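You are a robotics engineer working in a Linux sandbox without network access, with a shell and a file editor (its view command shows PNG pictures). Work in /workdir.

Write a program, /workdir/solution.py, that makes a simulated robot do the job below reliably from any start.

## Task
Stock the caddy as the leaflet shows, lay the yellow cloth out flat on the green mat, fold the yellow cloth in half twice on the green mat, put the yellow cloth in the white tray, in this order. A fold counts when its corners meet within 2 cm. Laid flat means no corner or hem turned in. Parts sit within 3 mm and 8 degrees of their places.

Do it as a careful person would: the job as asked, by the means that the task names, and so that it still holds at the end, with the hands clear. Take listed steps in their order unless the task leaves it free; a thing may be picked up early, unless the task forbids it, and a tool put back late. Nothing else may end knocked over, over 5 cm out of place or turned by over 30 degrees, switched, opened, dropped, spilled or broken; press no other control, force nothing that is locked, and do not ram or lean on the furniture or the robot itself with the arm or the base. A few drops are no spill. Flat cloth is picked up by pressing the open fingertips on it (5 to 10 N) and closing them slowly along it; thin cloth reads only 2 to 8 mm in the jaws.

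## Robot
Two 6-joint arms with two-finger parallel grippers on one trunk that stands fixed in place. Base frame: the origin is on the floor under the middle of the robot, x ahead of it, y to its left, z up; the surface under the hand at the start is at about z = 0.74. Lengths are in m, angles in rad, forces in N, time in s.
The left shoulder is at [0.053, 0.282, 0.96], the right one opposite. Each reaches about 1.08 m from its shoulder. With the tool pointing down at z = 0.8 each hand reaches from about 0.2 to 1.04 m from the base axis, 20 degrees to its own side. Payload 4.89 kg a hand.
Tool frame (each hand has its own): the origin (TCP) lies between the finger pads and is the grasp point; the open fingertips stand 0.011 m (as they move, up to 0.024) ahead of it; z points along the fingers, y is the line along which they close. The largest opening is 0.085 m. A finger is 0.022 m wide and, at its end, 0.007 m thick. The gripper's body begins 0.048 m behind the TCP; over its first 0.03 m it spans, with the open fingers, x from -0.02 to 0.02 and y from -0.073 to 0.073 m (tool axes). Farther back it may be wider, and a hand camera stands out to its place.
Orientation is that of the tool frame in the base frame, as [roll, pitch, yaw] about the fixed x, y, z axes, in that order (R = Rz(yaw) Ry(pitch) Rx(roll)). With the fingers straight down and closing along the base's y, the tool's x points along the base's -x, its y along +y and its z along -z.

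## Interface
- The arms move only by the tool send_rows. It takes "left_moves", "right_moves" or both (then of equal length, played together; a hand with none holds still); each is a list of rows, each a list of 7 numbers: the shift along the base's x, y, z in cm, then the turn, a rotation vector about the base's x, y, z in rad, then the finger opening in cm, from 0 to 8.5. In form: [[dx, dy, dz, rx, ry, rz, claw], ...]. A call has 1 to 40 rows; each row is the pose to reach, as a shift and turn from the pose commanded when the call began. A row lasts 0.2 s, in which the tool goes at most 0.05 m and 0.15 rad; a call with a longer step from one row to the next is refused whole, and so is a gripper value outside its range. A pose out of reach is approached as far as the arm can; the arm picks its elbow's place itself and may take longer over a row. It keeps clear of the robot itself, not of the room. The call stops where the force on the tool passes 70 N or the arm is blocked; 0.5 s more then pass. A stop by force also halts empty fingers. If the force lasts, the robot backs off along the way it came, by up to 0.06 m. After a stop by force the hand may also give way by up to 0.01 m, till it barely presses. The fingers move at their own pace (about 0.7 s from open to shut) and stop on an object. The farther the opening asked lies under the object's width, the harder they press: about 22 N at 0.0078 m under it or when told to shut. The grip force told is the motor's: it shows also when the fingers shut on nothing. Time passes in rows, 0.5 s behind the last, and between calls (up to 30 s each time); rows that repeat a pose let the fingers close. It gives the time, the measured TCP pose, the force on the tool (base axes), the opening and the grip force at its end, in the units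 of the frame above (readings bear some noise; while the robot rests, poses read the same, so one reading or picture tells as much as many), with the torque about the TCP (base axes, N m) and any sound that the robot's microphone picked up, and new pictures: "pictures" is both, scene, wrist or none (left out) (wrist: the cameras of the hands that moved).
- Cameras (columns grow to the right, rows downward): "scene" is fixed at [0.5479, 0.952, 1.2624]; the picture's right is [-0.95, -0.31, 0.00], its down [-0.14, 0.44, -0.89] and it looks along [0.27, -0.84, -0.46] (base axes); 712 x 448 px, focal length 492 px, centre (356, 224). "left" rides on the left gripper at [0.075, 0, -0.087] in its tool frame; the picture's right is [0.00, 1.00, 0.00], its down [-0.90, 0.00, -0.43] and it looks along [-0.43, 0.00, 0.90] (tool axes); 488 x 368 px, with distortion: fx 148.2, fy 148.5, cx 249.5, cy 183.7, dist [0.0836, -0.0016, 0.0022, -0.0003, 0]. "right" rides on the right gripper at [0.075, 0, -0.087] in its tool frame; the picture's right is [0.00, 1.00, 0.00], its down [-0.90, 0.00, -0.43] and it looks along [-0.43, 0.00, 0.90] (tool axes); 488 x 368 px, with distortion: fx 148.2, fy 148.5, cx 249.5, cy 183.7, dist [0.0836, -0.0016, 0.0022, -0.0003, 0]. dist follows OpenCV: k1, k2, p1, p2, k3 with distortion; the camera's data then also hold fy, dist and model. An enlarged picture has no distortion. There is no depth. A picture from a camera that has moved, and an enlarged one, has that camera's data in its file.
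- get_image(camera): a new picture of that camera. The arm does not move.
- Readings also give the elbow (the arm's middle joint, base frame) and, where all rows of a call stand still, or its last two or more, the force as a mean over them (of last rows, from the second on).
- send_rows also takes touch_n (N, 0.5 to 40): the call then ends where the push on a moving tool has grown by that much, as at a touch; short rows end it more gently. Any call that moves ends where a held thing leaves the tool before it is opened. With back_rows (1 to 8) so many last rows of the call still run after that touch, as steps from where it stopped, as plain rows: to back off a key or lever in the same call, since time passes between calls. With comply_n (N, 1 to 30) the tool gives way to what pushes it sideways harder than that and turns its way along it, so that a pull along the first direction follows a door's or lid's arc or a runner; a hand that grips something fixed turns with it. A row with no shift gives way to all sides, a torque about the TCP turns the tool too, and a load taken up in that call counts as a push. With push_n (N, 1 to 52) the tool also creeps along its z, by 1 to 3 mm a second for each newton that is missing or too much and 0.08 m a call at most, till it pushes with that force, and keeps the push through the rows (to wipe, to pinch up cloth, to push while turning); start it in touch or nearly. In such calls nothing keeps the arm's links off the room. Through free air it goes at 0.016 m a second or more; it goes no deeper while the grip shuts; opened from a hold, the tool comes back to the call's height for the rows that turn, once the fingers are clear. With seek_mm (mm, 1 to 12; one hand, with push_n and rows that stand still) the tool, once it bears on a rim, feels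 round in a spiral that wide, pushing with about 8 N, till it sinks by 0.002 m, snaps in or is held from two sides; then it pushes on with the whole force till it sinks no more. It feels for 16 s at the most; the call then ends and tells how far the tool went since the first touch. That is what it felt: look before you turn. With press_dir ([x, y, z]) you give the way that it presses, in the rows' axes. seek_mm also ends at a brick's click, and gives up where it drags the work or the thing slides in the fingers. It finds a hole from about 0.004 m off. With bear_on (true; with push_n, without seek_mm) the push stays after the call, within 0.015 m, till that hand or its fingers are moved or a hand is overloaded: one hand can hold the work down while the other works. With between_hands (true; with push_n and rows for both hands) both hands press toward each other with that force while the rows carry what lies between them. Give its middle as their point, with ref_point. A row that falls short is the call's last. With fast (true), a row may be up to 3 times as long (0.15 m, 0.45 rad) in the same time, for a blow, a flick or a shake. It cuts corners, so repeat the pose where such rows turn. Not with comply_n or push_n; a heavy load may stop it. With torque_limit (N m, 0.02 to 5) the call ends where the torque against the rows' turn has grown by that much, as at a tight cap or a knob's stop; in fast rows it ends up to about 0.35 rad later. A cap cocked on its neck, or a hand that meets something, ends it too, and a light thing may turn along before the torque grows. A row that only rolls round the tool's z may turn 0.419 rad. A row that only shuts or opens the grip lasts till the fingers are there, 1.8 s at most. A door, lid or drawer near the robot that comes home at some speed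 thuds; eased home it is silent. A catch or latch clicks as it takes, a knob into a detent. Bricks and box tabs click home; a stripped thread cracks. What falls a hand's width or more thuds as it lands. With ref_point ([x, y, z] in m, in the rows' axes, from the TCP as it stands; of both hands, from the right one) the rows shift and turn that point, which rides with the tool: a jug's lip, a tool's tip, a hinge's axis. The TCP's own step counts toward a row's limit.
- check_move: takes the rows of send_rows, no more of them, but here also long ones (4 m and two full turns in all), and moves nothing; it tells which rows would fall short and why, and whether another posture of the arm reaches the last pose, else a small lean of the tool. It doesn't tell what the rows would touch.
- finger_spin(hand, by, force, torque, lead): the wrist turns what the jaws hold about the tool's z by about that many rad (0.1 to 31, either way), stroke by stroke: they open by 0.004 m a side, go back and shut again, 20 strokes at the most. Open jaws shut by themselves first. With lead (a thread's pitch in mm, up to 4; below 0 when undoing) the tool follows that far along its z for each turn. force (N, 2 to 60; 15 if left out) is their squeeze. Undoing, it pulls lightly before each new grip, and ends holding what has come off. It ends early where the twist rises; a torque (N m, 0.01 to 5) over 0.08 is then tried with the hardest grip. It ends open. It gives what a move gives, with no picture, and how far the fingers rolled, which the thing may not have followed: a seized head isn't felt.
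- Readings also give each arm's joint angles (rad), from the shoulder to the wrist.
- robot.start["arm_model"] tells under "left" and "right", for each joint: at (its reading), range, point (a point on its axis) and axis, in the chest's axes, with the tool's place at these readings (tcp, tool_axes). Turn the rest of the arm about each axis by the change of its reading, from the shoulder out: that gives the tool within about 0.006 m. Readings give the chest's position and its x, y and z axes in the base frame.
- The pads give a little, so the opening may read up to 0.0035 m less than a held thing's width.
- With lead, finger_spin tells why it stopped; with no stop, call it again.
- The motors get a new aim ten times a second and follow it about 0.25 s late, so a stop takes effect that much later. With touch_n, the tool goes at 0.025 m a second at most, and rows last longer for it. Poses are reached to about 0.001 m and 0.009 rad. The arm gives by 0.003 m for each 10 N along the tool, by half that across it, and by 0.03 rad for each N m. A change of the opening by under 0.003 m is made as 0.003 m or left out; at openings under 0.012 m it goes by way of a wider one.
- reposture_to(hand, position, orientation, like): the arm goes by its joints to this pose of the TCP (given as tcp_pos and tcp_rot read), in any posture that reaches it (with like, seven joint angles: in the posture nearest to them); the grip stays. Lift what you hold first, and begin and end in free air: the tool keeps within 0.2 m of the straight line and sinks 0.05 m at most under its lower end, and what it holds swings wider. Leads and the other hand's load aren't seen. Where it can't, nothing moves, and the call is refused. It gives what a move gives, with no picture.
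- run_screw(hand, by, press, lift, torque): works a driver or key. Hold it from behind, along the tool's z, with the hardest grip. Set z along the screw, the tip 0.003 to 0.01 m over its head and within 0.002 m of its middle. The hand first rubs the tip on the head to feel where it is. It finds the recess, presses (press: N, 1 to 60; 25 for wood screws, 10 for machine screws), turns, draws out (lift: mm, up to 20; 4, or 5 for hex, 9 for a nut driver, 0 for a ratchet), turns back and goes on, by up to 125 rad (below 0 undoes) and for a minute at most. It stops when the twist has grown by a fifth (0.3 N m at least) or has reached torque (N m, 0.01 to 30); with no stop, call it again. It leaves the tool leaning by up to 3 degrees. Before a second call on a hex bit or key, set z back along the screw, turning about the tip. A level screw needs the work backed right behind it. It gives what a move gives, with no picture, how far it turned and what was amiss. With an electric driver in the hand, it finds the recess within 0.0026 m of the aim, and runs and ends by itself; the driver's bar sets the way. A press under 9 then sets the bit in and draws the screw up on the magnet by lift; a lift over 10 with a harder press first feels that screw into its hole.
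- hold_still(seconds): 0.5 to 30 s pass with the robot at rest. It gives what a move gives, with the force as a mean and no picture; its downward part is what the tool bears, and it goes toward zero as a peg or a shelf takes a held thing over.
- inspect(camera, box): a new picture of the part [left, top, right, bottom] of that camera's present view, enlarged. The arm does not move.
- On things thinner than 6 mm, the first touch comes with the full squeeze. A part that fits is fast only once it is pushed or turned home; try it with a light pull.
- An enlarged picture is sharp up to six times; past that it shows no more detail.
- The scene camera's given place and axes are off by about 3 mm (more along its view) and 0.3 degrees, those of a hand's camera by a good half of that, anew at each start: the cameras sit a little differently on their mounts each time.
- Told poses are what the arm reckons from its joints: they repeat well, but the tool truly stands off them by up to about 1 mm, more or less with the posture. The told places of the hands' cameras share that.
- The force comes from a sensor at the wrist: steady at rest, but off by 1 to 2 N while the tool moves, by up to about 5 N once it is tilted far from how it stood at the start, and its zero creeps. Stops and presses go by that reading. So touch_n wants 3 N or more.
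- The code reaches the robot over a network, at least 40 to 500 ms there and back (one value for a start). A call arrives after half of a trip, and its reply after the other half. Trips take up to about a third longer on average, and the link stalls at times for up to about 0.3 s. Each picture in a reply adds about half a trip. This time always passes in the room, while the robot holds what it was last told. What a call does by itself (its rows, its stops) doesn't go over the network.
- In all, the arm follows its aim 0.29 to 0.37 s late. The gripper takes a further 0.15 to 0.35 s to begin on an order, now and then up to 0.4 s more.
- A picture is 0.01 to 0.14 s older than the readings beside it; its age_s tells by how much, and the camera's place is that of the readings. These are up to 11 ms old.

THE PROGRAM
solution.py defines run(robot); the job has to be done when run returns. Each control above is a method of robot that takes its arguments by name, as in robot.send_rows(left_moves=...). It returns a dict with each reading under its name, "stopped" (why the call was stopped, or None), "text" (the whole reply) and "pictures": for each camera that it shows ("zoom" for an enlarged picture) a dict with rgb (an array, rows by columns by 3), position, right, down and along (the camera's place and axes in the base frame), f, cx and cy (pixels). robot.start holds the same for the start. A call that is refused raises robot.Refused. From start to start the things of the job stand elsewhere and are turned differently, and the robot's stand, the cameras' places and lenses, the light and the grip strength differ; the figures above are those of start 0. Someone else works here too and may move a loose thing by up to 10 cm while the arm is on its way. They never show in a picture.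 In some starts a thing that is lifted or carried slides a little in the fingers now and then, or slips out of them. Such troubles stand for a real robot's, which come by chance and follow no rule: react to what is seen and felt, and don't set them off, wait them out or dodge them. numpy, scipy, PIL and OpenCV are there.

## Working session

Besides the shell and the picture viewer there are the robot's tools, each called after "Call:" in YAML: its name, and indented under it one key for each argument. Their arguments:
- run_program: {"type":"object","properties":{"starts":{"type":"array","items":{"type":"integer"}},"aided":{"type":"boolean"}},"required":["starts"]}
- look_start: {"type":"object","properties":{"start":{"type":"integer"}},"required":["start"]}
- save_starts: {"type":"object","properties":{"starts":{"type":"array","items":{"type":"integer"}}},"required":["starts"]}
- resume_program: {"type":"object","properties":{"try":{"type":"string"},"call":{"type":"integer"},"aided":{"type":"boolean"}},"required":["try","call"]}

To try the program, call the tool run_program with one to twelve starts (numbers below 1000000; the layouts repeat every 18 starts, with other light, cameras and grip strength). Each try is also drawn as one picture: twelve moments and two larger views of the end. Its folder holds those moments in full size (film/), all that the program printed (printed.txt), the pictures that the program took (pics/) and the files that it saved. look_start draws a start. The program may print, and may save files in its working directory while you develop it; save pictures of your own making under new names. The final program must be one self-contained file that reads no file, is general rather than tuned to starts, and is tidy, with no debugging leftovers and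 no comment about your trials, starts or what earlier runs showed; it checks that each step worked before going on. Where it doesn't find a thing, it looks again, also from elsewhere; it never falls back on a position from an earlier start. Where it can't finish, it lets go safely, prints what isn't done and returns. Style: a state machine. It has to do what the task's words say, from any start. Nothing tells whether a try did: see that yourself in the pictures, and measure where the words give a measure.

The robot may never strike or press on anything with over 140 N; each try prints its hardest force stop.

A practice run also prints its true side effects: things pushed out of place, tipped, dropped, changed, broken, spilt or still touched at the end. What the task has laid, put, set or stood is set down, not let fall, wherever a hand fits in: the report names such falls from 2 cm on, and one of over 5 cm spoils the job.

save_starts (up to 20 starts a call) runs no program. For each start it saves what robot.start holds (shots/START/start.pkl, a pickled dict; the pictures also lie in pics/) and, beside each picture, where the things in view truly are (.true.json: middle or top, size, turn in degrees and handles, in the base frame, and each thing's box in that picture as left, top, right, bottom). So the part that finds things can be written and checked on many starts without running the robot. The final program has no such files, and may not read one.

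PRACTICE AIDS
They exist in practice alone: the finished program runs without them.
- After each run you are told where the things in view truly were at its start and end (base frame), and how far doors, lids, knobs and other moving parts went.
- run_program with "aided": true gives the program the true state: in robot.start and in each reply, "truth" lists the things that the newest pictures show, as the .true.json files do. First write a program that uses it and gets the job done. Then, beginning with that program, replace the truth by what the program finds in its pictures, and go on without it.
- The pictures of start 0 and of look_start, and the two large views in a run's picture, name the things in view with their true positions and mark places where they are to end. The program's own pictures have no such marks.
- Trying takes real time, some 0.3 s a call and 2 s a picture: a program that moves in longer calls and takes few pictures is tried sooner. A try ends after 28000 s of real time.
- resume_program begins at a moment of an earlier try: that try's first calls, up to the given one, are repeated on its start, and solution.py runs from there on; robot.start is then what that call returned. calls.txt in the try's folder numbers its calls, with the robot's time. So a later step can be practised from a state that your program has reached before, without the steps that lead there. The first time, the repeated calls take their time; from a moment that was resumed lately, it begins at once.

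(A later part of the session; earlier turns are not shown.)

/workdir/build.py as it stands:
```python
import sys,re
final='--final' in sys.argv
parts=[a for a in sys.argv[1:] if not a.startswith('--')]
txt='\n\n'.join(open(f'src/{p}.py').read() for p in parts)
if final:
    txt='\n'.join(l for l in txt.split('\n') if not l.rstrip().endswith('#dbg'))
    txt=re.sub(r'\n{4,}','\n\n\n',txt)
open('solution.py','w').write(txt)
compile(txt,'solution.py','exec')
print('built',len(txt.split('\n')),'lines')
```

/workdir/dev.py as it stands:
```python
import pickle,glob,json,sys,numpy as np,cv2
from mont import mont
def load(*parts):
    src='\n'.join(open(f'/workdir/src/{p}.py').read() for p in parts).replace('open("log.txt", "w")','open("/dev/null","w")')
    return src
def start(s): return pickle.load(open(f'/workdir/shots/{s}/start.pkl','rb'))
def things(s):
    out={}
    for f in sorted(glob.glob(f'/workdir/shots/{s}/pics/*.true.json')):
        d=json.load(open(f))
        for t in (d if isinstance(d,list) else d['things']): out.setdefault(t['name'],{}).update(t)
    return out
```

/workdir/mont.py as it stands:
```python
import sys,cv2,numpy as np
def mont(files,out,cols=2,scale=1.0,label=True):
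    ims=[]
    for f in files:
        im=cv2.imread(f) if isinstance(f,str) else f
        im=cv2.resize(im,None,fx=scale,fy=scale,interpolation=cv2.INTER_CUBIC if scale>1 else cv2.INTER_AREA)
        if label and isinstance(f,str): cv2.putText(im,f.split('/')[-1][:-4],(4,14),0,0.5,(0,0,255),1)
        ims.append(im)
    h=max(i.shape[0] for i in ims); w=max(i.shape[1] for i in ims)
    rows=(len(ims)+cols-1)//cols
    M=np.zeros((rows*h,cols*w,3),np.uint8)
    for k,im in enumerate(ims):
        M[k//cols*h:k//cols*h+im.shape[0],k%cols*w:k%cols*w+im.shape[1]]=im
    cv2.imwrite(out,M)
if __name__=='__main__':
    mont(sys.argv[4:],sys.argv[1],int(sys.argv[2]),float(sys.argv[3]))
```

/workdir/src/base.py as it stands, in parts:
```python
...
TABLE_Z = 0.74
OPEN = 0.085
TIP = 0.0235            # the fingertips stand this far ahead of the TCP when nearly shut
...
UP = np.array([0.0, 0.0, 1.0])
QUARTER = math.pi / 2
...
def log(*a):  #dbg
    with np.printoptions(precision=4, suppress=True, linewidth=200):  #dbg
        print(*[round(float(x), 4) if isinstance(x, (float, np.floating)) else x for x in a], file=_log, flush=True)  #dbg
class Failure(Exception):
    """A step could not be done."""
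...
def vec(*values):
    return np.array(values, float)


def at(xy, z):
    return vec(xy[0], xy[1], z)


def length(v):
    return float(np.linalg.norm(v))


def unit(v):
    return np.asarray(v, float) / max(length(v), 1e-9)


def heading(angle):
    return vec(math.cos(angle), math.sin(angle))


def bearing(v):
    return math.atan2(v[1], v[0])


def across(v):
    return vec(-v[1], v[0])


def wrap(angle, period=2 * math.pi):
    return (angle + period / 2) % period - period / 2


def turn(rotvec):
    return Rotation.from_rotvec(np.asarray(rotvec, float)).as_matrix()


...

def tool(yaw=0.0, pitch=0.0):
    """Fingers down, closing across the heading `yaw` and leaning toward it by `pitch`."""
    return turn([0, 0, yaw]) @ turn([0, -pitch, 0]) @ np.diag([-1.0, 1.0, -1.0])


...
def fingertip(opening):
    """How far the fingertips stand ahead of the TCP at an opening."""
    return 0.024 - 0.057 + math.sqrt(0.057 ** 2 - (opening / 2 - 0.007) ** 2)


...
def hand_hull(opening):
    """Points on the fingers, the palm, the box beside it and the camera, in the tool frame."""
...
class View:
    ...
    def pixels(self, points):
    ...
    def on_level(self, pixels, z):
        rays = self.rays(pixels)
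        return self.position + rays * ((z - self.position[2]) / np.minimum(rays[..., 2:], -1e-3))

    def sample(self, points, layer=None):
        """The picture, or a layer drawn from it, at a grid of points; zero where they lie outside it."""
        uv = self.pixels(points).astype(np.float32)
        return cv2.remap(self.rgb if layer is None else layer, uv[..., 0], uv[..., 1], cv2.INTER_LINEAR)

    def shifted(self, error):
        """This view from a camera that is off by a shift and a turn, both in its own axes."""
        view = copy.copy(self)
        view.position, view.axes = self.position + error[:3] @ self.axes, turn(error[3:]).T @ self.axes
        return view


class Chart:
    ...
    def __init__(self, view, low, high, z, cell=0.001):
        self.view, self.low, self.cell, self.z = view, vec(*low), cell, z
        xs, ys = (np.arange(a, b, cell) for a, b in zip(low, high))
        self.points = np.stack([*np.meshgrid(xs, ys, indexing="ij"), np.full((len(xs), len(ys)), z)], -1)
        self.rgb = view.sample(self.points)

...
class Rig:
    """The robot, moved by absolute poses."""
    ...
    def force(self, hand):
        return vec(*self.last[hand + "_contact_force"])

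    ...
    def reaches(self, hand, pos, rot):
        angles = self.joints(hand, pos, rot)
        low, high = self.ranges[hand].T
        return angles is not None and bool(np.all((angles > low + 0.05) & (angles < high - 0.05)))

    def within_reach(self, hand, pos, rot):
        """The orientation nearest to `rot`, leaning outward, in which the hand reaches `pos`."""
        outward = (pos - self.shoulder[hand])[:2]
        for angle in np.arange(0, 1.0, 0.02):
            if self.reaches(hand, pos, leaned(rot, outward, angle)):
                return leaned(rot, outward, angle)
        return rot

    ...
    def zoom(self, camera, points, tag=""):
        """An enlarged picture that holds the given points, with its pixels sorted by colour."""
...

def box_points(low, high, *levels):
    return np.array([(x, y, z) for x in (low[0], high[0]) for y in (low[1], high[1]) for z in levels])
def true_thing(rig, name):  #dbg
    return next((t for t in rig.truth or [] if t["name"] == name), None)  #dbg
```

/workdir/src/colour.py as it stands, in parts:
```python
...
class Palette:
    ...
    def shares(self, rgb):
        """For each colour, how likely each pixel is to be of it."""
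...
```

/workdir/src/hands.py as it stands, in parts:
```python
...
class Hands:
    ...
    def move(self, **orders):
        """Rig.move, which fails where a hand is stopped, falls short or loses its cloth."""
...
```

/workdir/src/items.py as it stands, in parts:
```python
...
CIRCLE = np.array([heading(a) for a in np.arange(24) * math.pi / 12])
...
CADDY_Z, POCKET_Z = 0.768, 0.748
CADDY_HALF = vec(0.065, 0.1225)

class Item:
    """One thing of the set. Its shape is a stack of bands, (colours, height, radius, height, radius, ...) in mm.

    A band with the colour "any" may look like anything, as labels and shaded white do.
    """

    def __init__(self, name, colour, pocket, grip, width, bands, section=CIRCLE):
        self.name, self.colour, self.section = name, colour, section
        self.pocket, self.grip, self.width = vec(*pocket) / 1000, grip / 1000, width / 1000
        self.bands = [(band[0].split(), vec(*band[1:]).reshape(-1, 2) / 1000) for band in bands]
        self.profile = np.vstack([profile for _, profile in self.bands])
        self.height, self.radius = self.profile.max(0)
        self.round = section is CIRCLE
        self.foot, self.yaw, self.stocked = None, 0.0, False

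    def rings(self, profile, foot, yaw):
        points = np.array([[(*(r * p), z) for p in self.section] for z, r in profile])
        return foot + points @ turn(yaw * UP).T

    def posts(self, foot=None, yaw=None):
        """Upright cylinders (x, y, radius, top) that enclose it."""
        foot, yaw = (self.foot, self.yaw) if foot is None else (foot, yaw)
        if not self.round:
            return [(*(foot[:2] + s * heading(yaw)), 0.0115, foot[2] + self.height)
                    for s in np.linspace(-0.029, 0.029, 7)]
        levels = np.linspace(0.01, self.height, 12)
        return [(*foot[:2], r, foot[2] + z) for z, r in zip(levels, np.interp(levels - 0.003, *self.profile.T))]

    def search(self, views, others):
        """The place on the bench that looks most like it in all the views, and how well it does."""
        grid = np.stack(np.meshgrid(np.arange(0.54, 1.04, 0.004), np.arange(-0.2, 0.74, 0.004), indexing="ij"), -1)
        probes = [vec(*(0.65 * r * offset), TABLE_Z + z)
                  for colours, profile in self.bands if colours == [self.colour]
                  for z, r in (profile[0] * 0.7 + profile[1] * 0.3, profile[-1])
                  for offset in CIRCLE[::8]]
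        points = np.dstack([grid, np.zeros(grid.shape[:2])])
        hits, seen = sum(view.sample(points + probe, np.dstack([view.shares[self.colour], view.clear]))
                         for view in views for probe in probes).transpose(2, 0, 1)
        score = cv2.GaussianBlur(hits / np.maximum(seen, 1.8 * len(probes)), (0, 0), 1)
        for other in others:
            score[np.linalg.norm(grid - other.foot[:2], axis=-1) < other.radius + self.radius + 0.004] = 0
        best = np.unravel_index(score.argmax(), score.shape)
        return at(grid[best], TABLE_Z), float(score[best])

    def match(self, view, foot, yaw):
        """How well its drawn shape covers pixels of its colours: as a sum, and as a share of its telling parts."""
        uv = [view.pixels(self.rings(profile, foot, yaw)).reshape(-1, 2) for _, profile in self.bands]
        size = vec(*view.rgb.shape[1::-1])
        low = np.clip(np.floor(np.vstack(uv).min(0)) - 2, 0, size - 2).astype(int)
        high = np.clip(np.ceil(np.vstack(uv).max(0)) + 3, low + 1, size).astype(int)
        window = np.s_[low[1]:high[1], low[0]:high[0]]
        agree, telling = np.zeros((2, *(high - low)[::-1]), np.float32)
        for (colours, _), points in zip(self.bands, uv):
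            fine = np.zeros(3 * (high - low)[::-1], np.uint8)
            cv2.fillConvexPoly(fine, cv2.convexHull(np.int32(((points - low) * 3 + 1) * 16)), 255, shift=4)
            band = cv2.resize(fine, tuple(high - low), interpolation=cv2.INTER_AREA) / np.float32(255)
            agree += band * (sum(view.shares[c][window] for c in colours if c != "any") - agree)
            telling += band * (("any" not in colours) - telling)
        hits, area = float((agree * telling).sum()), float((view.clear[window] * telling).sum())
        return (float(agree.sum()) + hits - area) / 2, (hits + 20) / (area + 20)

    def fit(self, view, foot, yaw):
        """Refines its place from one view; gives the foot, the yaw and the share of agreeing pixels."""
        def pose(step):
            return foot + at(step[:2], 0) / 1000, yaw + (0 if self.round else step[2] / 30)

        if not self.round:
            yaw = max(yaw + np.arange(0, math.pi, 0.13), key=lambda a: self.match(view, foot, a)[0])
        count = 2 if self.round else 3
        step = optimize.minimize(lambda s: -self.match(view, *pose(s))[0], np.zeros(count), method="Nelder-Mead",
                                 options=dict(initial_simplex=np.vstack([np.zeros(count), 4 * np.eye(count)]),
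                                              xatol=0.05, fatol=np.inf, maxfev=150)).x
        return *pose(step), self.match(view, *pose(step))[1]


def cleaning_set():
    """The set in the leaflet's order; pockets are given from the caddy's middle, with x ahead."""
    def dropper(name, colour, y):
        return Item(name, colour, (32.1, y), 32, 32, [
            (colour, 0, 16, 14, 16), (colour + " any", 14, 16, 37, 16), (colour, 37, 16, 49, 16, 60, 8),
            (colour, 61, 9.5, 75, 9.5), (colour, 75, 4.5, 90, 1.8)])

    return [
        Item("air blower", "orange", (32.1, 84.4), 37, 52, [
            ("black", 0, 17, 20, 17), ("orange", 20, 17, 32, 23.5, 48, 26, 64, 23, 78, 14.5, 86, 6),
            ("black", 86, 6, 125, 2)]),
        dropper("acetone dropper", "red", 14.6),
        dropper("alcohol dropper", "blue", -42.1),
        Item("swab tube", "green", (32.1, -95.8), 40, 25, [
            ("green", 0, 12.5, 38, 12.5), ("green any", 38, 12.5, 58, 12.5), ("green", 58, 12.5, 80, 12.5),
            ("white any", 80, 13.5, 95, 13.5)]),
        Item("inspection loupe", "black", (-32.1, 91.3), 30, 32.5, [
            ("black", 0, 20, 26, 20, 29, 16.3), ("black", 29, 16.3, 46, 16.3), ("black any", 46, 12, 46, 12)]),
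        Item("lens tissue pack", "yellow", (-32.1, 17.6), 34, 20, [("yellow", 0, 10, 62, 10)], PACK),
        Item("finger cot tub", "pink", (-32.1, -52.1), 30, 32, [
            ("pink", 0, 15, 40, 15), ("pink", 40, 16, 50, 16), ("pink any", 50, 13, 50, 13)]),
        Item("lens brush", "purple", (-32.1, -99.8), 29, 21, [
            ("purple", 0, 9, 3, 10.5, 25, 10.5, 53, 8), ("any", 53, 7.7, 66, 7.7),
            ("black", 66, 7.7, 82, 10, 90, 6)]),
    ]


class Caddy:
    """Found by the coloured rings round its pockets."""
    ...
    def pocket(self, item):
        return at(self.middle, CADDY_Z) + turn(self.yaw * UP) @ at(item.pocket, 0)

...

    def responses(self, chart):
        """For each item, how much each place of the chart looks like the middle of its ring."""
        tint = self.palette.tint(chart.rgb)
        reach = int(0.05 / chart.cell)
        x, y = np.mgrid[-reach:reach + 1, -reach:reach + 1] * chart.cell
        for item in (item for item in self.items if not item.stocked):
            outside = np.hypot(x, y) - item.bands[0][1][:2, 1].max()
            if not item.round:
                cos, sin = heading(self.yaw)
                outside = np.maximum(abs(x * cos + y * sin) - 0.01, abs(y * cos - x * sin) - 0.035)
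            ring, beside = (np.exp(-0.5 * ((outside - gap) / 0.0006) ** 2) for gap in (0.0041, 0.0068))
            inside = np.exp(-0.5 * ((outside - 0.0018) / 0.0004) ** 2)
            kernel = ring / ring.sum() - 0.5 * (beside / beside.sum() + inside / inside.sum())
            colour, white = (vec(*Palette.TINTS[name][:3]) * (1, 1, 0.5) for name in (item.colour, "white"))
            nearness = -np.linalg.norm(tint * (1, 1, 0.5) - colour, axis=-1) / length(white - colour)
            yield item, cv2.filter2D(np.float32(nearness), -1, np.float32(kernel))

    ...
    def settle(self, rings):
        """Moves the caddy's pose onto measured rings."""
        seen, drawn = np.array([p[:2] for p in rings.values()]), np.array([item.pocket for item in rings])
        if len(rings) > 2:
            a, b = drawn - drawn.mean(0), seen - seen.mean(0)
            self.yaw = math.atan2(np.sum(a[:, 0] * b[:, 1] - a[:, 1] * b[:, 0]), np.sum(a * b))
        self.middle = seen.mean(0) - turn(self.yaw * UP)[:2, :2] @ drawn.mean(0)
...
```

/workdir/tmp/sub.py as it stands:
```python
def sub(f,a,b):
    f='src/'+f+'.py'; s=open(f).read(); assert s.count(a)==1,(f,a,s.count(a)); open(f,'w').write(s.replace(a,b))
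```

```bash
cd /workdir && cp src/items.py tmp/items_old.py && cp src/stock.py tmp/stock_old.py && python3 - <<'E'
s=open('src/items.py').read()
a=s.index('class Item:'); b=s.index('def cleaning_set')
new='''class Item:
    """One thing of the set. Its shape is a stack of bands, (colours, height, radius, height, radius, ...) in mm.

    A band with the colour "any" may look like anything, as labels and shaded white do.
    Its pose is the middle of its foot and a frame whose z runs from there to its head.
    """

    def __init__(self, name, colour, pocket, grip, width, bands, section=CIRCLE):
        self.name, self.colour, self.section = name, colour, section
        self.pocket, self.grip, self.width = vec(*pocket) / 1000, grip / 1000, width / 1000
        self.bands = [(band[0].split(), vec(*band[1:]).reshape(-1, 2) / 1000) for band in bands]
        self.profile = np.vstack([profile for _, profile in self.bands])
        self.height, self.radius = self.profile.max(0)
        self.waist = 0.4 * self.height
        self.round = section is CIRCLE
        self.tall = self.height - self.grip > 0.065     # its head has to pass beside the palm
        self.foot, self.frame = None, np.eye(3)
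        self.stocked = self.doubtful = False
        self.decoys = []

    @property
    def yaw(self):
        return bearing(self.frame[:, 0])

    @property
    def upright(self):
        return self.frame[2, 2] > 0.98

    @property
    def middle(self):
        return self.foot + self.waist * self.frame[:, 2]

    def rings(self, profile, foot, frame):
        heights = np.repeat(profile[:, :1], len(self.section), 0)
        return foot + np.hstack([np.kron(profile[:, 1:], self.section), heights]) @ frame.T

    def posts(self):
        """Upright cylinders (x, y, radius, top) that enclose it."""
        levels = np.linspace(0.01, self.height, 12 if self.round else 5)
        radii = np.interp(levels - 0.003, *self.profile.T) + (0 if self.round else 0.0015)
        bulge = length(self.frame[:2, 2])
        return [(x, y, r, z + bulge * r) for level, r in zip(levels, radii)
                for aside in ([0] if self.round else np.linspace(-0.029, 0.029, 7))
                for x, y, z in [self.foot + self.frame @ (aside, 0, level)]]

    def jaws(self):
        """A level direction square to its axis along which it can be gripped, and its width that way."""
        if self.round:
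            return unit(across(self.frame[:, 2])), 2 * np.interp(self.waist, *self.profile.T)
        side = int(abs(self.frame[2, 1]) < 0.6)
        return unit(self.frame[:2, side]), 2 * self.radius * self.section[0, side]

    def votes(self, views, points, probes):
        """For a grid of points, the share of the probes around each that have its colour in the views."""
        layers = [np.dstack([view.shares[self.colour], view.clear]) for view in views]
        hits, seen = sum(view.sample(points + probe, layer)
                         for view, layer in zip(views, layers) for probe in probes).transpose(2, 0, 1)
        return cv2.GaussianBlur(hits / np.maximum(seen, 1.8 * len(probes)), (0, 0), 1)

    def search(self, views, others, fallen):
        """The place on the bench that looks most like it in all the views, and how well it does."""
        points = plan_grid((0.54, -0.3), (1.12, 0.74), TABLE_Z, 0.004)
        score = self.votes(views, points, [at(0.65 * r * offset, z) for colours, profile in self.bands
                                           if colours == [self.colour] for offset in CIRCLE[::8]
                                           for z, r in (profile[0] * 0.7 + profile[1] * 0.3, profile[-1])])
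        if fallen:
            for level in (0, CADDY_Z - TABLE_Z):
                lump = [at(0.3 * self.width * offset, level + 0.6 * self.width) for offset in CIRCLE[::4]]
                score = np.maximum(score, self.votes(views, points, lump))
            score *= 1 - 0.5 * np.linalg.norm(points - self.foot, axis=-1)
        for decoy in self.decoys:
            score[np.linalg.norm(points[..., :2] - decoy, axis=-1) < 0.05] *= 0.6
        for other in others:
            score[np.linalg.norm((points - other.middle)[..., :2], axis=-1) < other.radius + self.radius + 0.004] = 0
        best = np.unravel_index(score.argmax(), score.shape)
        return points[best], float(score[best])

    def match(self, view, foot, frame):
        """How well its drawn shape covers pixels of its colours: as a sum, and as a share of its telling parts."""
        level = (view.position - foot) @ frame[:, 2]
        bands = sorted(self.bands, key=lambda band: -abs(band[1][[0, -1], 0].mean() - level))
        uv = [view.pixels(self.rings(profile, foot, frame)) for _, profile in bands]
        size = vec(*view.rgb.shape[1::-1])
        low = np.clip(np.floor(np.vstack(uv).min(0)) - 2, 0, size - 2).astype(int)
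        high = np.clip(np.ceil(np.vstack(uv).max(0)) + 3, low + 1, size).astype(int)
        window = np.s_[low[1]:high[1], low[0]:high[0]]
        agree, telling = np.zeros((2, *(high - low)[::-1]), np.float32)
        for (colours, _), points in zip(bands, uv):
            fine = np.zeros(3 * (high - low)[::-1], np.uint8)
            cv2.fillConvexPoly(fine, cv2.convexHull(np.int32(((points - low) * 3 + 1) * 16)), 255, shift=4)
            band = cv2.resize(fine, tuple(high - low), interpolation=cv2.INTER_AREA) / np.float32(255)
            agree += band * (sum(view.shares[c][window] for c in colours if c != "any") - agree)
            telling += band * (("any" not in colours) - telling)
        hits, area = float((agree * telling).sum()), float((view.clear[window] * telling).sum())
        return (float(agree.sum()) + hits - area) / 2, (hits + 20) / (area + 20)

    def refine(self, views, middle, frame, freedoms, effort):
        """The best score near a pose, with its middle and frame; `freedoms` picks among three shifts and turns."""
        def pose(values):
            step = np.zeros(6)
            step[freedoms] = values
            return middle + step[:3] / 1000, turn(step[3:] / 30) @ frame

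        def misfit(values):
            place, axes = pose(values)
            return -sum(self.match(view, place - self.waist * axes[:, 2], axes)[0] for view in views)

        simplex = np.vstack([np.zeros(len(freedoms)), 4 * np.eye(len(freedoms))])
        best = optimize.minimize(misfit, simplex[0], method="Nelder-Mead",
                                 options=dict(initial_simplex=simplex, xatol=0.05, fatol=np.inf, maxfev=effort))
        return -best.fun, *pose(best.x)

    def share(self, *views):
        return np.mean([self.match(view, self.foot, self.frame)[1] for view in views])

    def fit(self, view):
        """Refines its place and its yaw from one view; gives how far that moved it."""
        before = self.middle
        if self.upright and not self.round:
            self.frame = max((turn(angle * UP) @ self.frame for angle in np.arange(0, math.pi, 0.13)),
                             key=lambda frame: self.match(view, self.foot, frame)[0])
        freedoms = [0, 1] if self.round and self.upright else [0, 1, 5]
        _, middle, self.frame = self.refine([view], before, self.frame, freedoms, 150)
        self.foot = middle - self.waist * self.frame[:, 2]
        return length(middle - before)

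    def fit_fallen(self, views):
        """Finds its whole pose from close views, whether it stands, lies or is on its head."""
        grids = [plan_grid(self.middle[:2] - 0.08, self.middle[:2] + 0.08, z, 0.003) for z in np.arange(0.745, 0.83, 0.006)]
        votes = np.array([self.votes(views, grid, np.zeros((1, 3))) for grid in grids])
        weights = np.maximum(votes - 0.85 * votes.max(), 0) + 1e-12
        lump = np.tensordot(weights, np.array(grids), 3) / weights.sum()
        lying = [turn(QUARTER * vec(0, 1, 0)) @ turn(roll * UP) for roll in ([0] if self.round else [0, QUARTER])]
        frames = [turn(yaw * UP) @ frame for frame in lying for yaw in np.arange(12) * math.pi / 6]
        frames += [turn(yaw * UP) @ np.diag([1.0, way, way]) for way in (1, -1)
                   for yaw in np.arange(1 if self.round else 6) * math.pi / 6]
        rough = sorted((self.refine(views, lump, frame, [0, 1, 2], 30) for frame in frames), key=lambda pose: -pose[0])
        poses = [self.refine(views, middle, frame, list(range(6)), 250) for _, middle, frame in rough[:4]]
        _, middle, frame = max(poses, key=lambda pose: pose[0])
        poses = [self.refine(views, *pose, list(range(6)), 250) for pose in ((middle, frame), self.reversed(middle, frame))]
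        log('  fallen', [round(p[0]) for p in rough[:6]], [round(p[0]) for p in poses], self.print_level(views, *poses[0][1:]) if not self.round else '')  #dbg
        _, middle, self.frame = max(poses, key=lambda pose: pose[0] if self.round else self.print_level(views, *pose[1:]))
        self.foot = middle - self.waist * self.frame[:, 2]

    def reversed(self, middle, frame):
        """The pose with head and foot exchanged."""
        return middle + (self.height - 2 * self.waist) * frame[:, 2], frame * (1, -1, -1)

    def print_level(self, views, middle, frame):
        """How high the print lies on the pack's faces; its large lettering is at the head."""
        x, z = np.meshgrid(np.linspace(-0.029, 0.029, 80), np.linspace(0.005, self.height - 0.005, 80))
        ink = np.zeros(x.shape)
        for view in views:
            facing = unit(view.position - middle) @ frame[:, 1]
            face = np.dstack([x, np.full(x.shape, math.copysign(self.radius, facing)), z - self.waist])
            light = view.sample(middle + face @ frame.T)[..., :2].mean(-1)
            ink += facing ** 2 * np.maximum(0.9 - light / (np.percentile(light, 75) + 1), 0)
        return float((ink * z).sum() / (ink.sum() + 1e-9))


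'''
s=s[:a]+new+s[b:]
s=s.replace('("black any", 46, 12, 46, 12)','("any", 46, 12, 46, 12)').replace('("pink any", 50, 13, 50, 13)','("white any", 50, 12, 50, 12)')
s=s.replace('''    def responses(self, chart):''','''    def covers(self, points, margin):
        local = (points[..., :2] - self.middle) @ turn(self.yaw * UP)[:2, :2]
        return (abs(local) < CADDY_HALF + margin).all(-1)

    def responses(self, chart):''')
open('src/items.py','w').write(s)

import sys; sys.path.insert(0,'tmp')
from sub import sub
sub('base','''        xs, ys = (np.arange(a, b, cell) for a, b in zip(low, high))
        self.points = np.stack([*np.meshgrid(xs, ys, indexing="ij"), np.full((len(xs), len(ys)), z)], -1)
''','''        self.points = plan_grid(low, high, z, cell)
''')
sub('base','''

def box_points(low, high, *levels):
    return np.array([(x, y, z) for x in (low[0], high[0]) for y in (low[1], high[1]) for z in levels])
''','')
sub('base','''def tool(yaw''','''def box_points(low, high, *levels):
    return np.array([(x, y, z) for x in (low[0], high[0]) for y in (low[1], high[1]) for z in levels])


def plan_grid(low, high, z, cell):
    xs, ys = (np.arange(a, b, cell) for a, b in zip(low, high))
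    return np.stack([*np.meshgrid(xs, ys, indexing="ij"), np.full((len(xs), len(ys)), z)], -1)


def tool(yaw''')
sub('base','self.view, self.low, self.cell, self.z = view, vec(*low), cell, z','self.low, self.cell = vec(*low), cell')
E
cat > src/stock.py <<'E'


class Stocking:
    """The states in which the left hand stocks the caddy. Each one returns the next."""

    TRAVEL_Z = 0.93         # the TCP's height for passing over everything
    CARRY_Z = 0.882         # the same for the foot of a carried thing
    WRIST = ((0.13, 0.042), (0.16, 0.042), (0.19, 0.045), (0.22, 0.055), (0.26, 0.06))     # balls behind the TCP
    HANDY = 1.9             # a thing that lies with its head this way can be stood up in one turn

    def __init__(self, rig):
        self.rig = rig
        self.items = cleaning_set()
        self.caddy = Caddy(self.items, rig.palette["left"])
        self.yaw = self.pitch = 0.0
        self.item = self.plan = self.held = None
        self.calibrated = self.surveyed = False
        self.turns = 0

    def missing(self):
        return [f"stocking the {item.name}" for item in self.items if not item.stocked]

    def go(self, pos, yaw=None, pitch=None, opening=None, **options):
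        """Moves the TCP in a line, turning by way of the front, where the wrist is free."""
        rig, start = self.rig, self.rig.pos("left")
        yaw, pitch = self.yaw if yaw is None else yaw, self.pitch if pitch is None else pitch
        count = max(1, math.ceil(abs(yaw - self.yaw) / 0.8))
        way = []
        for t in np.arange(1, count + 1) / count:
            place = start + t * (pos - start)
            rot = tool(self.yaw + t * (yaw - self.yaw), self.pitch + t * (pitch - self.pitch))
            way.append((place, rig.within_reach("left", place, rot), opening))
        self.yaw, self.pitch = yaw, pitch
        stop = rig.move(left=way, **options)
        if stop and "touch_n" not in options:
            raise Failure(stop)
        return stop

    def rise(self, above=0.0):
        pos = self.rig.pos("left")
        if pos[2] < self.TRAVEL_Z + above - 0.01:
            rot = self.rig.within_reach("left", at(pos, self.TRAVEL_Z + above), self.rig.rot("left"))
            if self.rig.move(left=[(at(pos, self.TRAVEL_Z + above), rot, None)]):
                raise Failure("the hand can't rise")

    def free_spot(self):
        return self.caddy.middle + (-0.18, -0.36)

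    def room(self, tcps, rots, opening, beside):
        """For each pose of the hand, its least distance from all but the thing `beside`; -1 out of reach."""
        hull = hand_hull(opening)
        padding = np.r_[np.zeros(len(hull)), [radius for _, radius in self.WRIST]]
        hull = np.vstack([hull, [(0, 0, -behind) for behind, _ in self.WRIST]])
        points = tcps[:, None] + np.einsum("nij,kj->nki", rots, hull)
        posts = np.array([post for item in self.items if item is not beside for post in item.posts()])
        outside = np.linalg.norm(points[:, :, None, :2] - posts[:, :2], axis=-1) - posts[:, 2]
        above = points[:, :, None, 2] - posts[:, 3]
        gaps = np.where(above > 0, np.hypot(np.maximum(outside, 0), above), outside).min(2) - padding
        floor = points[..., 2] - padding - np.where(self.caddy.covers(points, 0.004), CADDY_Z, TABLE_Z)
        fits = [self.rig.reaches("left", p, r) and self.rig.reaches("left", p + 0.06 * UP, r) for p, r in zip(tcps, rots)]
        return np.where(fits, np.minimum(np.minimum(gaps, 3 * floor).min(1), 0.012), -1)

    def grip_point(self, item, foot, rot):
        """Where the TCP is when the hand, turned as `rot`, holds the item standing at `foot`."""
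        dip = 0.011 * abs(rot[2, 0])
        reach = fingertip(item.width) - 0.008
        return foot + (item.grip + dip + 0.008 * -rot[2, 2]) * UP - reach * rot[:, 2]

    def plan_grip(self, item):
        """The yaw for taking, the pitch and the yaw for putting that leave the hand the most room."""
        ends = [(item.foot, item.yaw, 0.014), (self.caddy.seat(item), self.caddy.yaw + QUARTER, 0.008)]
        plans = []
        for pitch in (0.52, -0.52) if item.tall else (0, 0.15, -0.15, 0.3, -0.3, 0.45, -0.45):
            choices = []
            for foot, along, play in ends:
                yaws = np.arange(-2.7, 2.71, 0.15) if item.round else wrap(along + vec(0, math.pi))
                rots = np.array([tool(yaw, pitch) for yaw in yaws])
                tcps = np.array([self.grip_point(item, foot, rot) for rot in rots])
                choices.append((yaws, self.room(tcps, rots, item.width + play, item)))
            (take, take_gaps), (put, put_gaps) = choices
            gaps = np.minimum.outer(take_gaps, put_gaps)
            worth = (gaps + 0.2 * np.add.outer(take_gaps, put_gaps) - 0.005 * abs(pitch)
                     - 0.0005 * (abs(np.subtract.outer(take, put)) + abs(take)[:, None]))
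            i, j = np.unravel_index(worth.argmax(), worth.shape)
            plans.append((worth[i, j], gaps[i, j], take[i], pitch, put[j]))
        _, gap, *plan = max(plans)
        log('PLAN', item.name, gap, np.array(plan))  #dbg
        self.gap = gap  #dbg
        if gap < -0.001:
            raise Failure(f"no room to handle the {item.name}")
        return plan

    def waist_point(self, item, rot):
        """Where the TCP is when the hand, turned as `rot`, holds the item by its waist as it lies."""
        tip = item.middle + 0.008 * rot[:, 2]
        ground = max(item.rings(item.profile, item.foot, item.frame)[:, 2].min(), TABLE_Z + 0.001)
        tip[2] = max(tip[2], ground + 0.003 + 0.011 * abs(rot[2, 0]))
        return tip - fingertip(item.jaws()[1]) * rot[:, 2]

    def plan_turn(self, item):
        """Yaw and pitch for taking a fallen thing and for setting it down upright, or else a step nearer to that."""
        axis, (closing, width) = item.frame[:, 2], item.jaws()
        free = item.round and axis[2] < -0.9
        yaws = np.arange(-2.7, 2.71, 0.3) if free else wrap(bearing(closing) + vec(QUARTER, -QUARTER))
        grips = np.array([(yaw, pitch) for yaw in yaws for pitch in np.arange(-0.9, 0.91, 0.075)])
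        rots = np.array([tool(*grip) for grip in grips])
        tcps = np.array([self.waist_point(item, rot) for rot in rots])
        gaps = self.room(tcps, rots, min(width + 0.016, OPEN), item)
        gaps[(tcps - 0.25 * rots[:, :, 2])[:, 0] > max(self.caddy.middle[0], item.middle[0]) + 0.03] = -1    # the leaflet
        upright = grips[:, 1] + [math.atan2(axis[:2] @ heading(yaw), axis[2]) for yaw, _ in grips]
        gaps[item.tall & (abs(upright) < 0.45)] = -1
        for least in (0.004, -0.001):
            for tilt, yaw in ((0, 0), (QUARTER, self.HANDY), (-QUARTER, self.HANDY - math.pi), (QUARTER, 0), (math.pi, 0)):
                pitches = wrap(upright - tilt)
                ends = np.array([tool(yaw, pitch) for pitch in pitches])
                there = np.tile(at(self.free_spot(), TABLE_Z + 0.028), (len(ends), 1))
                room = np.where((pitches > -0.5) & (pitches < 0.78), np.minimum(gaps, self.room(there, ends, width, item)), -1)
                best = (room - 0.005 * np.maximum(abs(pitches), abs(grips[:, 1])) - 0.0003 * abs(grips[:, 0])).argmax()
                if room[best] > least:
                    log('TURN', item.name, room[best], grips[best], tilt, yaw, pitches[best])  #dbg
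                    return *grips[best], yaw, pitches[best]
        raise Failure(f"no room to pick up the fallen {item.name}")

    def calibrate(self):
        """Finds how the hand's camera sits on its mount, from the caddy's rings seen at three yaws."""
        rig, caddy = self.rig, self.caddy
        sights = []
        for yaw in (0.0, 1.4, -1.4):
            self.go(at(caddy.middle - (0.05, 0), self.TRAVEL_Z), yaw, 0.0, OPEN, hold=1)
            view = rig.zoom("left", caddy.corners(0.005), "calib")
            sights += [(view, item, view.pixels(point)) for item, point in caddy.rings(view).items()]
        if len(sights) < 12:
            raise Failure("the caddy's rings don't show")

        def misfit(x):
            caddy.middle, caddy.yaw = x[6:8], x[8]
            misses = [(view.shifted(x[:6]).on_level(pixel, CADDY_Z) - caddy.pocket(item))[:2] / 0.0003
                      for view, item, pixel in sights]
            return np.concatenate([*misses, x[:3] / 0.002, x[3:6] / 0.004])

        best = optimize.least_squares(misfit, vec(*np.zeros(6), *caddy.middle, caddy.yaw), x_scale=0.001, loss="soft_l1")
        log('CALIB', len(sights), best.x * 1000, np.abs(misfit(best.x)).max())  #dbg
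        rig.error["left"], caddy.middle, caddy.yaw = best.x[:6], best.x[6:8], best.x[8]
        self.calibrated = True

    def look_from(self, x, y):
        self.go(vec(x, y, 1.02), 0.0, 0.0, OPEN, hold=1)
        return self.rig.zoom("left", box_points((x - 0.2, y - 0.27), (x + 0.25, y + 0.27), TABLE_Z), "survey")

    def survey(self):
        """Looks over the bench for the caddy and all that isn't in it yet, from more places where one doesn't show."""
        self.rise()
        views = [self.look_from(*place) for place in ((0.72, 0.12), (0.7, 0.52), (0.86, 0.33))]
        if not self.calibrated:
            self.caddy.search(views[-1])
        found = [item for item in self.items if item.stocked]
        for item in sorted(self.items, key=lambda item: item.colour == "black"):
            if not item.stocked:
                foot, score = item.search(views, found, item.doubtful)
                if score < 0.35 and len(views) == 3:
                    views += [self.look_from(*place) for place in ((0.86, 0.62), (0.88, 0.05), (0.74, -0.15))]
                    foot, score = item.search(views, found, item.foot is not None)
                item.foot, item.frame = foot, np.eye(3)
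                nearest = min(views, key=lambda view: length(view.position - foot))
                item.fit(nearest)
                item.doubtful |= item.share(nearest) < 0.42
                log('FOUND', item.name, score, item.share(nearest), off(self.rig, item))  #dbg
                found.append(item)
        if not self.calibrated:
            self.calibrate()
        self.surveyed = True
        return self.examine

    def examine(self):
        """Looks from three sides at each thing that may have fallen over."""
        rig, caddy = self.rig, self.caddy
        for item in (item for item in self.items if item.doubtful):
            views, guess = [], item.middle[:2]
            self.rise()
            for offset in ((-0.06, 0), (0.13, 0.15), (0.13, -0.15)):
                place = np.minimum(guess + offset, (caddy.middle[0] + 0.06, 1))
                self.go(at(place, self.TRAVEL_Z), 0.0, 0.0, OPEN, hold=1)
                views.append(rig.zoom("left", box_points(guess - 0.09, guess + 0.09, CADDY_Z), "examine"))
            item.fit_fallen(views)
            log('EXAM', item.name, item.share(*views), item.middle, math.degrees(math.acos(item.frame[2, 2])), math.degrees(bearing(item.frame[:, 2])), true_thing(rig, item.name))  #dbg
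            item.stocked &= item.upright and length(item.foot - caddy.seat(item)) < 0.006
            if item.share(*views) < 0.5:
                item.decoys.append(guess)
                raise Failure(f"the {item.name} doesn't show")
            if item.upright:
                levels = (POCKET_Z, CADDY_Z) if caddy.covers(item.foot, 0) else (TABLE_Z,)
                item.foot = at(item.middle, min(levels, key=lambda z: abs(z - item.foot[2])))
                item.frame = turn(item.yaw * UP)
            item.doubtful = False
        return self.locate

    def locate(self):
        """Measures the next thing from above, after a look at its neighbours."""
        rig = self.rig
        item = self.item = next((item for item in self.items if not item.stocked), None)
        if item is None:
            return self.inspect
        yaw = self.plan_grip(item)[0] if item.upright else 0.0
        self.rise()
        aside = 0.1 * (item.round and item.upright) * across(heading(yaw))  # shows its side; the jaws centre it that way
        self.go(at(item.middle[:2] + 0.07 * heading(yaw) + aside, self.TRAVEL_Z), yaw, 0.0, OPEN, hold=1)
        if not self.surveyed:
            view = rig.zoom("left", box_points(item.foot - 0.2, item.foot + 0.2, TABLE_Z), "around")
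            for other in self.items:
                if not other.stocked and 0.08 < length((other.foot - view.position)[:2]) < 0.25:
                    log('  near', other.name, other.share(view))  #dbg
                    if other.share(view) < 0.3:
                        return self.survey
        self.surveyed = False
        reach = 0.05 if item.upright else 0.08
        view = rig.zoom("left", box_points(item.middle - reach, item.middle + reach, item.middle[2]), "top")
        moved = item.fit(view)
        log('TOP', item.name, item.share(view), moved, off(rig, item))  #dbg
        if item.share(view) < 0.45 or moved > 0.02:
            raise Failure(f"the {item.name} isn't where it was")
        return self.take if item.upright else self.turn_up

    def grasp(self, tcp, width):
        """Goes down beside the thing and closes on it."""
        rig, item = self.rig, self.item
        if self.go(tcp, touch_n=6, hold=1):
            raise Failure(f"something is in the way at the {item.name}")
        rig.move(left=[(None, None, width - 0.012)], hold=2)
        log('GRIP', rig.width("left"))  #dbg
        if abs(rig.width("left") - width) > 0.008:
            raise Failure(f"missed the {item.name}")
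        self.held = (item.rings(item.profile, item.foot, item.frame) - rig.pos("left")) @ rig.rot("left")

    def take(self):
        rig, item = self.rig, self.item
        yaw, pitch, _ = self.plan = self.plan_grip(item)
        grip = self.grip_point(item, item.foot, tool(yaw, pitch))
        top = item.foot[2] + item.height
        self.go(at(grip, max(0.905, top + 0.04)), yaw, pitch, item.width + 0.014)
        self.go(at(grip, top + 0.04), hold=1)
        view = rig.zoom("left", box_points(item.foot - 0.035, item.foot + 0.035, item.foot[2], top), "pre")
        moved = item.fit(view)
        log('PRE', item.share(view), moved * 1000)  #dbg
        if item.share(view) < 0.45 or moved > 0.005:
            raise Failure(f"the {item.name} has moved")
        self.grasp(grip, item.width)
        return self.put

    def put(self):
        rig, item, caddy = self.rig, self.item, self.caddy
        _, pitch, yaw = self.plan

        def holding(z):
            return self.grip_point(item, at(caddy.pocket(item), z), tool(yaw, pitch))

        def foot_z():
            return rig.pos("left")[2] - holding(0)[2]

        self.go(at(rig.pos("left"), holding(self.CARRY_Z)[2]), step=0.03)
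        DROP(self, holding(self.CARRY_Z), yaw)  #dbg
        self.go(holding(self.CARRY_Z), yaw, step=0.035, hold=1)
        rings = caddy.rings(rig.zoom("left", caddy.corners(0), "rings"))
        before = caddy.pocket(item)  #dbg
        if rings:
            caddy.settle(rings)
        log('RINGS', len(rings), (caddy.pocket(item) - before) * 1000, caddy.yaw)  #dbg
        if not item.round:
            yaw += wrap(caddy.yaw + QUARTER - yaw, math.pi)
        self.go(holding(CADDY_Z + 0.06), yaw)
        self.go(holding(CADDY_Z + 0.012), step=0.025, hold=1)
        self.go(holding(POCKET_Z - 0.003), step=0.003, touch_n=5)
        log('DOWN', foot_z(), rig.force('left'))  #dbg
        if foot_z() > POCKET_Z + 0.008:
            rig.move(left=[(None, None, None)], hold=4, push_n=9, seek_mm=5, press_dir=[0, 0, -1])
            log('SEEK', foot_z(), (rig.pos('left') - holding(foot_z())) * 1000)  #dbg
        if foot_z() > POCKET_Z + 0.012:
            raise Failure(f"the {item.name} doesn't go into its pocket")
        if not self.holds():
            raise Failure(f"the {item.name} slipped from the hand")
        self.let_go(0.008)
        item.foot, item.frame, item.stocked = caddy.seat(item), turn((caddy.yaw + QUARTER) * UP), True
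        return self.locate

    def turn_up(self):
        """Takes a fallen thing by its waist and sets it down at the free spot, upright or nearer to that."""
        item = self.item
        self.turns += 1
        if self.turns > 10:
            raise Failure(f"the {item.name} won't stand")
        yaw, pitch, *end = self.plan_turn(item)
        width, grip = item.jaws()[1], self.waist_point(item, tool(yaw, pitch))
        self.go(at(grip, self.TRAVEL_Z), yaw, pitch, min(width + 0.016, OPEN))
        self.go(at(grip, item.rings(item.profile, item.foot, item.frame)[:, 2].max() + 0.035))
        self.grasp(grip, width)
        self.set_down(*end)
        item.doubtful = True
        return self.examine

    def holds(self):
        return self.held is not None and self.rig.width("left") > self.rig.grip["left"] + 0.003

    def set_down(self, yaw, pitch):
        """Carries what the hand holds to the free spot and lowers it until it touches."""
        spot = self.free_spot()
        lowest = (self.held @ tool(yaw, pitch).T)[:, 2].min()
        self.rise(0.02)
        self.go(at(spot, self.TRAVEL_Z + 0.02), step=0.035, pitch=0.0)
        self.go(at(spot, TABLE_Z + 0.11), yaw, pitch)
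        self.go(at(spot, TABLE_Z + 0.02 - lowest), step=0.025, hold=1)
        self.go(at(spot, TABLE_Z - 0.015 - lowest), step=0.003, touch_n=4)
        log('SETDOWN', self.rig.pos('left')[2] + lowest, self.rig.force('left'))  #dbg
        self.item.foot, self.item.frame = at(spot, TABLE_Z), np.eye(3)
        self.let_go(0.016)

    def let_go(self, play):
        self.rig.move(left=[(None, None, min(self.rig.width("left") + play, OPEN))], hold=1)
        self.held = None
        self.rise()

    def inspect(self):
        """Checks that each thing sits in its pocket."""
        self.go(at(self.caddy.middle - (0.05, 0), 1.0), 0.0, 0.0, OPEN, hold=1)
        view = self.rig.zoom("left", self.caddy.corners(0.04), "stocked")
        for item in self.items:
            item.doubtful = item.share(view) < 0.45
            log('CHECK', item.name, item.share(view), off(self.rig, item), true_thing(self.rig, item.name))  #dbg
        self.item = None
        if any(item.doubtful for item in self.items):
            self.examine()
        return self.survey if self.missing() else None

    def recover(self):
        """Sets down what the hand still holds, and lets a fallen thing come to rest."""
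        if self.holds():
            self.set_down(0.0, self.pitch)
        elif self.rig.pos("left")[2] < self.TRAVEL_Z - 0.01:
            self.let_go(0.004)
        self.held = None
        self.rig.robot.hold_still(seconds=3)
        if self.item and self.calibrated:
            self.item.doubtful = True
        return self.survey
def DROP(*a): pass  #dbg
def off(rig, item):  #dbg
    t = true_thing(rig, item.name)  #dbg
    return None if t is None else (np.round((item.foot[:2] + item.frame[:2, 2] * item.height / 2 - t['centre'][:2]) * 1000, 1), None if item.round else round(wrap(math.degrees(item.yaw) - t['yaw'], 180), 1))  #dbg
E
python3 - <<'E'
import sys; sys.path.insert(0,'/workdir/tmp')
import os; os.chdir('/workdir')
from sub import sub
sub('items','''    def corners(self, margin):''','''    def seat(self, item):
        return at(self.pocket(item), POCKET_Z)

    def corners(self, margin):''')
E
grep -l plan_grip tmp/*.py t*.py; cat $(grep -l plan_grip tmp/t*.py t*.py | head -1)
```

```text
tmp/stock_old.py
tmp/t2.py
import dev, numpy as np, glob
exec(dev.load('base','colour','items','stock'))
for s in range(18):
    class R: start=dev.start(s)
    g=Rig(R()); T=dev.things(s); S=Stocking(g)
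    try:
        for it in S.items: it.foot=at(T[it.name]['centre'],0.74); it.yaw=math.radians(T[it.name]['yaw'])
    except KeyError as e: print(s,'no',e); continue
    cl=T.get('cleaning caddy'); 
    if cl: S.caddy.middle=vec(*cl['centre'][:2])
    elif 'green mat' in T: S.caddy.middle=vec(*T['green mat']['top'][:2])+(0.07,0.36)
    else: print(s,'no caddy'); continue
    out=[]; t=time.time()
    for it in S.items:
        try: p=S.plan_grip(it); out.append(f"{S.gap*1000:.0f}({p[0]:.2f},{p[1]:.1f},{p[2]:.1f})")
        except Failure: out.append(f'FAIL{S.gap*1000:.0f}')
        it.foot=at(S.caddy.pocket(it),POCKET_Z); it.yaw=math.pi/2; it.stocked=True
    print(s,S.caddy.middle,*out,round(time.time()-t,1))
```

```bash
cd /workdir && python3 - <<'E'
import sys; sys.path.insert(0,'tmp')
from sub import sub
sub('stock','''                if score < 0.35 and len(views) == 3:
                    views += [self.look_from(*place) for place in ((0.86, 0.62), (0.88, 0.05), (0.74, -0.15))]
''','''                if score < 0.35:
                    views += [self.look_from(*place) for place in self.LOOKOUTS[len(views):]]
''')
sub('stock','for place in ((0.72, 0.12), (0.7, 0.52), (0.86, 0.33))]','for place in self.LOOKOUTS[:3]]')
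sub('stock','''    WRIST = (''','''    LOOKOUTS = ((0.72, 0.12), (0.7, 0.52), (0.86, 0.33), (0.86, 0.62), (0.88, 0.05), (0.74, -0.15))
    WRIST = (''')
E
cat > tmp/t2.py <<'E'
import dev, numpy as np, glob
exec(dev.load('base','colour','items','stock'))
rng=np.random.default_rng(0)
for s in range(18):
    class R: start=dev.start(s)
    g=Rig(R()); T=dev.things(s); S=Stocking(g)
    try:
        for it in S.items: it.foot=at(T[it.name]['centre'],0.74); it.frame=turn(math.radians(T[it.name]['yaw'])*UP)
    except KeyError as e: print(s,'no',e); continue
    cl=T.get('cleaning caddy'); 
    if cl: S.caddy.middle=vec(*cl['centre'][:2])
    elif 'green mat' in T: S.caddy.middle=vec(*T['green mat']['top'][:2])+(0.07,0.36)
    else: print(s,'no caddy'); continue
    out=[]; t=time.time(); seqs=[]
    for it in S.items:
        try: p=S.plan_grip(it); out.append(f"{S.gap*1000:.0f}")
        except Failure: out.append(f'FAIL{S.gap*1000:.0f}')
        f0,fr0=it.foot,it.frame
        up=it.name.split()[-1] in('tub','loupe','pack') and rng.random()<0.4
        it.frame=turn(rng.uniform(-3,3)*UP)@turn([0,math.pi if up else QUARTER,0])@turn(QUARTER*UP)
        it.foot=at(f0[:2]+(0.03,0),0.74+(it.height if up else (it.radius)))-it.frame[:,2]*it.waist*(not up)
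        n=0
        try:
            while not it.upright and n<6:
                y,p,y2,p2=S.plan_turn(it); n+=1
                it.frame=tool(y2,p2)@tool(y,p).T@it.frame
                it.foot=at(S.free_spot(),0.77)-it.waist*it.frame[:,2]
                it.foot[2]+=0.742-it.rings(it.profile,it.foot,it.frame)[:,2].min()
            if it.upright: S.plan_grip(it)
            seqs.append(f"{'U' if up else ''}{n}")
        except Failure as e: seqs.append(f"{'U' if up else ''}{n}F")
        it.foot=S.caddy.seat(it); it.frame=turn(QUARTER*UP); it.stocked=True
    print(s,S.caddy.middle,*out,'|',*seqs,round(time.time()-t,1))
E
python3 - < tmp/t2.py
```

```text
0 [0.89 0.34] 12 12 12 12 12 11 12 12 | 0F 2 0F 0F 1 1 0F 1 4.8
1 no caddy
2 [0.89 0.34] 12 12 12 12 12 11 12 12 | 2 1 2 0F U3 1 0F 1 5.9
3 [0.89 0.29] 12 12 12 12 12 11 12 12 | 2 1 2 1 0F 1 0F 1 3.6
4 [0.89 0.29] 12 12 12 12 12 11 12 12 | 1 1 2 0F 1 U3 U3 1 5.2
5 [0.94 0.29] 12 12 12 12 12 11 12 12 | 2 1 2 0F U3 2 1 1 5.1
6 [0.94 0.34] 12 12 12 12 12 11 12 12 | 1 0F 1 2 U3 U4 1 1 5.3
7 [0.94 0.34] 12 12 12 12 12 11 12 12 | 0F 1 4 1 1 2 2 2 5.5
8 [0.89 0.29] 12 12 12 12 12 11 12 12 | 2 2 2 1 1 2 1 1 3.9
9 [0.94 0.39] 12 12 12 12 12 11 12 12 | 1 0F 2 1 U3 1 U3 1 6.6
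10 [0.94 0.29] 12 12 12 12 12 11 12 12 | 0F 2 0F 1 0F 2 1 1 4.0
11 [0.89 0.34] 12 12 12 12 12 11 12 12 | 0F 2 2 0F 2 2 1 2 4.5
12 [0.89 0.34] 12 12 12 12 12 11 12 12 | 2 0F 0F 1 U3 U3 U3 1 6.6
13 [0.94 0.39] 12 12 12 12 12 11 12 12 | 0F 2 2 2 2 2 2 0F 6.1
14 [0.89 0.29] 12 12 12 12 12 11 12 12 | 1 2 2 0F 2 1 U3 1 7.4
15 [0.89 0.34] 12 12 12 12 12 11 12 12 | 0F 2 1 1 0F U3 0F 1 4.8
16 [0.94 0.29] 12 12 12 12 12 11 12 12 | 2 4 0F 1 2 2 U3 1 7.5
17 [0.89 0.34] 12 12 12 12 12 11 12 12 | 0F 1 2 1 0F U3 2 1 4.7
```

```bash
cd /workdir && python3 - <<'E'
import sys; sys.path.insert(0,'tmp')
from sub import sub
sub('stock','''        raise Failure(f"no room to pick up the fallen {item.name}")
''','''        return None
''')
sub('stock','''        """Yaw and pitch for taking a fallen thing and for setting it down upright, or else a step nearer to that."""''',
'''        """Yaw and pitch for taking a fallen thing and for setting it down upright, or else a step nearer to that.

        None where the fingers have no room.
        """''')
sub('stock','''        yaw, pitch, *end = self.plan_turn(item)
''','''        plan = self.plan_turn(item)
        if plan is None:
            return self.nudge
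        yaw, pitch, *end = plan
''')
sub('stock','''    def holds(self):''','''    def nudge(self):
        """Draws a fallen thing a little way into the open, with the fingertips on top of it."""
        item = self.item
        closing, width = item.jaws()
        rot = tool(wrap(bearing(closing) + QUARTER, math.pi))
        ways = np.array([at(sign * way, 0) for way in (closing, across(closing)) for sign in (1, -1)])
        gaps = sum(self.room(self.waist_point(item, rot) + run * ways, np.array([rot] * 4), width + 0.016, item)
                   for run in (0.02, 0.03, 0.04))
        way = ways[np.argsort(-gaps)[int(self.turns % 3 == 0)]]
        top = at(item.middle - 0.008 * way, item.points()[:, 2].max() + TIP)
        log('NUDGE', gaps, way, top)  #dbg
        self.go(at(top, self.TRAVEL_Z), wrap(bearing(way), math.pi), 0.0, 0.0)
        self.go(top + 0.02 * UP)
        self.go(top - 0.015 * UP, step=0.003, touch_n=3)
        self.go(self.rig.pos("left") + 0.038 * way, step=0.006, touch_n=12)
        item.doubtful = True
        return self.examine

    def holds(self):''')
sub('stock','ground = max(item.rings(item.profile, item.foot, item.frame)[:, 2].min()','ground = max(item.points()[:, 2].min()')
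sub('stock','self.held = (item.rings(item.profile, item.foot, item.frame) - rig','self.held = (item.points() - rig')
sub('stock','item.rings(item.profile, item.foot, item.frame)[:, 2].max() + 0.035','item.points()[:, 2].max() + 0.035')
sub('stock','if gap < -0.001:','if gap < -0.004:')
sub('stock','''        for least in (0.004, -0.001):''','''        for least in (0.004, -0.002):''')
sub('items','''    def posts(self):''','''    def points(self):
        return self.rings(self.profile, self.foot, self.frame)

    def posts(self):''')
open('src/exp23.py','w').write('''
def DROP(job, goal, yaw):
    item, rig = job.item, job.rig
    if getattr(item, 'dropped', 0): return
    item.dropped = 1
    t = RNG.uniform(0.25, 0.95); here = rig.pos('left')
    job.go(here + t * (goal - here), job.yaw + t * (yaw - job.yaw), job.pitch + RNG.choice([-1, 1]) * RNG.uniform(0.15, 0.4), step=0.035)
    log('DROPPED', item.name, t, rig.pos('left'))
    rig.move(left=[(rig.pos('left') + 0.07 * unit(goal - here), None, item.width + 0.006)], step=0.02)
    raise Failure('dropped')


def run(robot):
    global RNG
    seed = int(abs(robot.start["right_tcp_pos"][0]) * 1e4) + int(abs(robot.start["left_tcp_pos"][0]) * 1e4)
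    RNG = np.random.default_rng(seed)
    rig = Rig(robot)
    job = Stocking(rig)
    order = RNG.permutation(8)
    job.items[:] = [job.items[k] for k in order]
    state, fails = job.survey, 0
    while state and fails < 9 and sum(i.stocked for i in job.items) < 3 and rig.last['time'] < 620:
        log("STATE", state.__name__, job.item.name if job.item else "", rig.last["time"])
        try:
            state = state()
        except Failure as why:
            fails += 1
            log("FAIL", state.__name__, why)
            state = job.recover
        except Exception as e:
            import traceback; log(traceback.format_exc()); print(repr(e)[:200]); return
    print("time", rig.last["time"], fails, [i.name for i in job.items if i.stocked])
''')
E
python3 build.py base colour items stock exp23
```

```text
built 1019 lines
```

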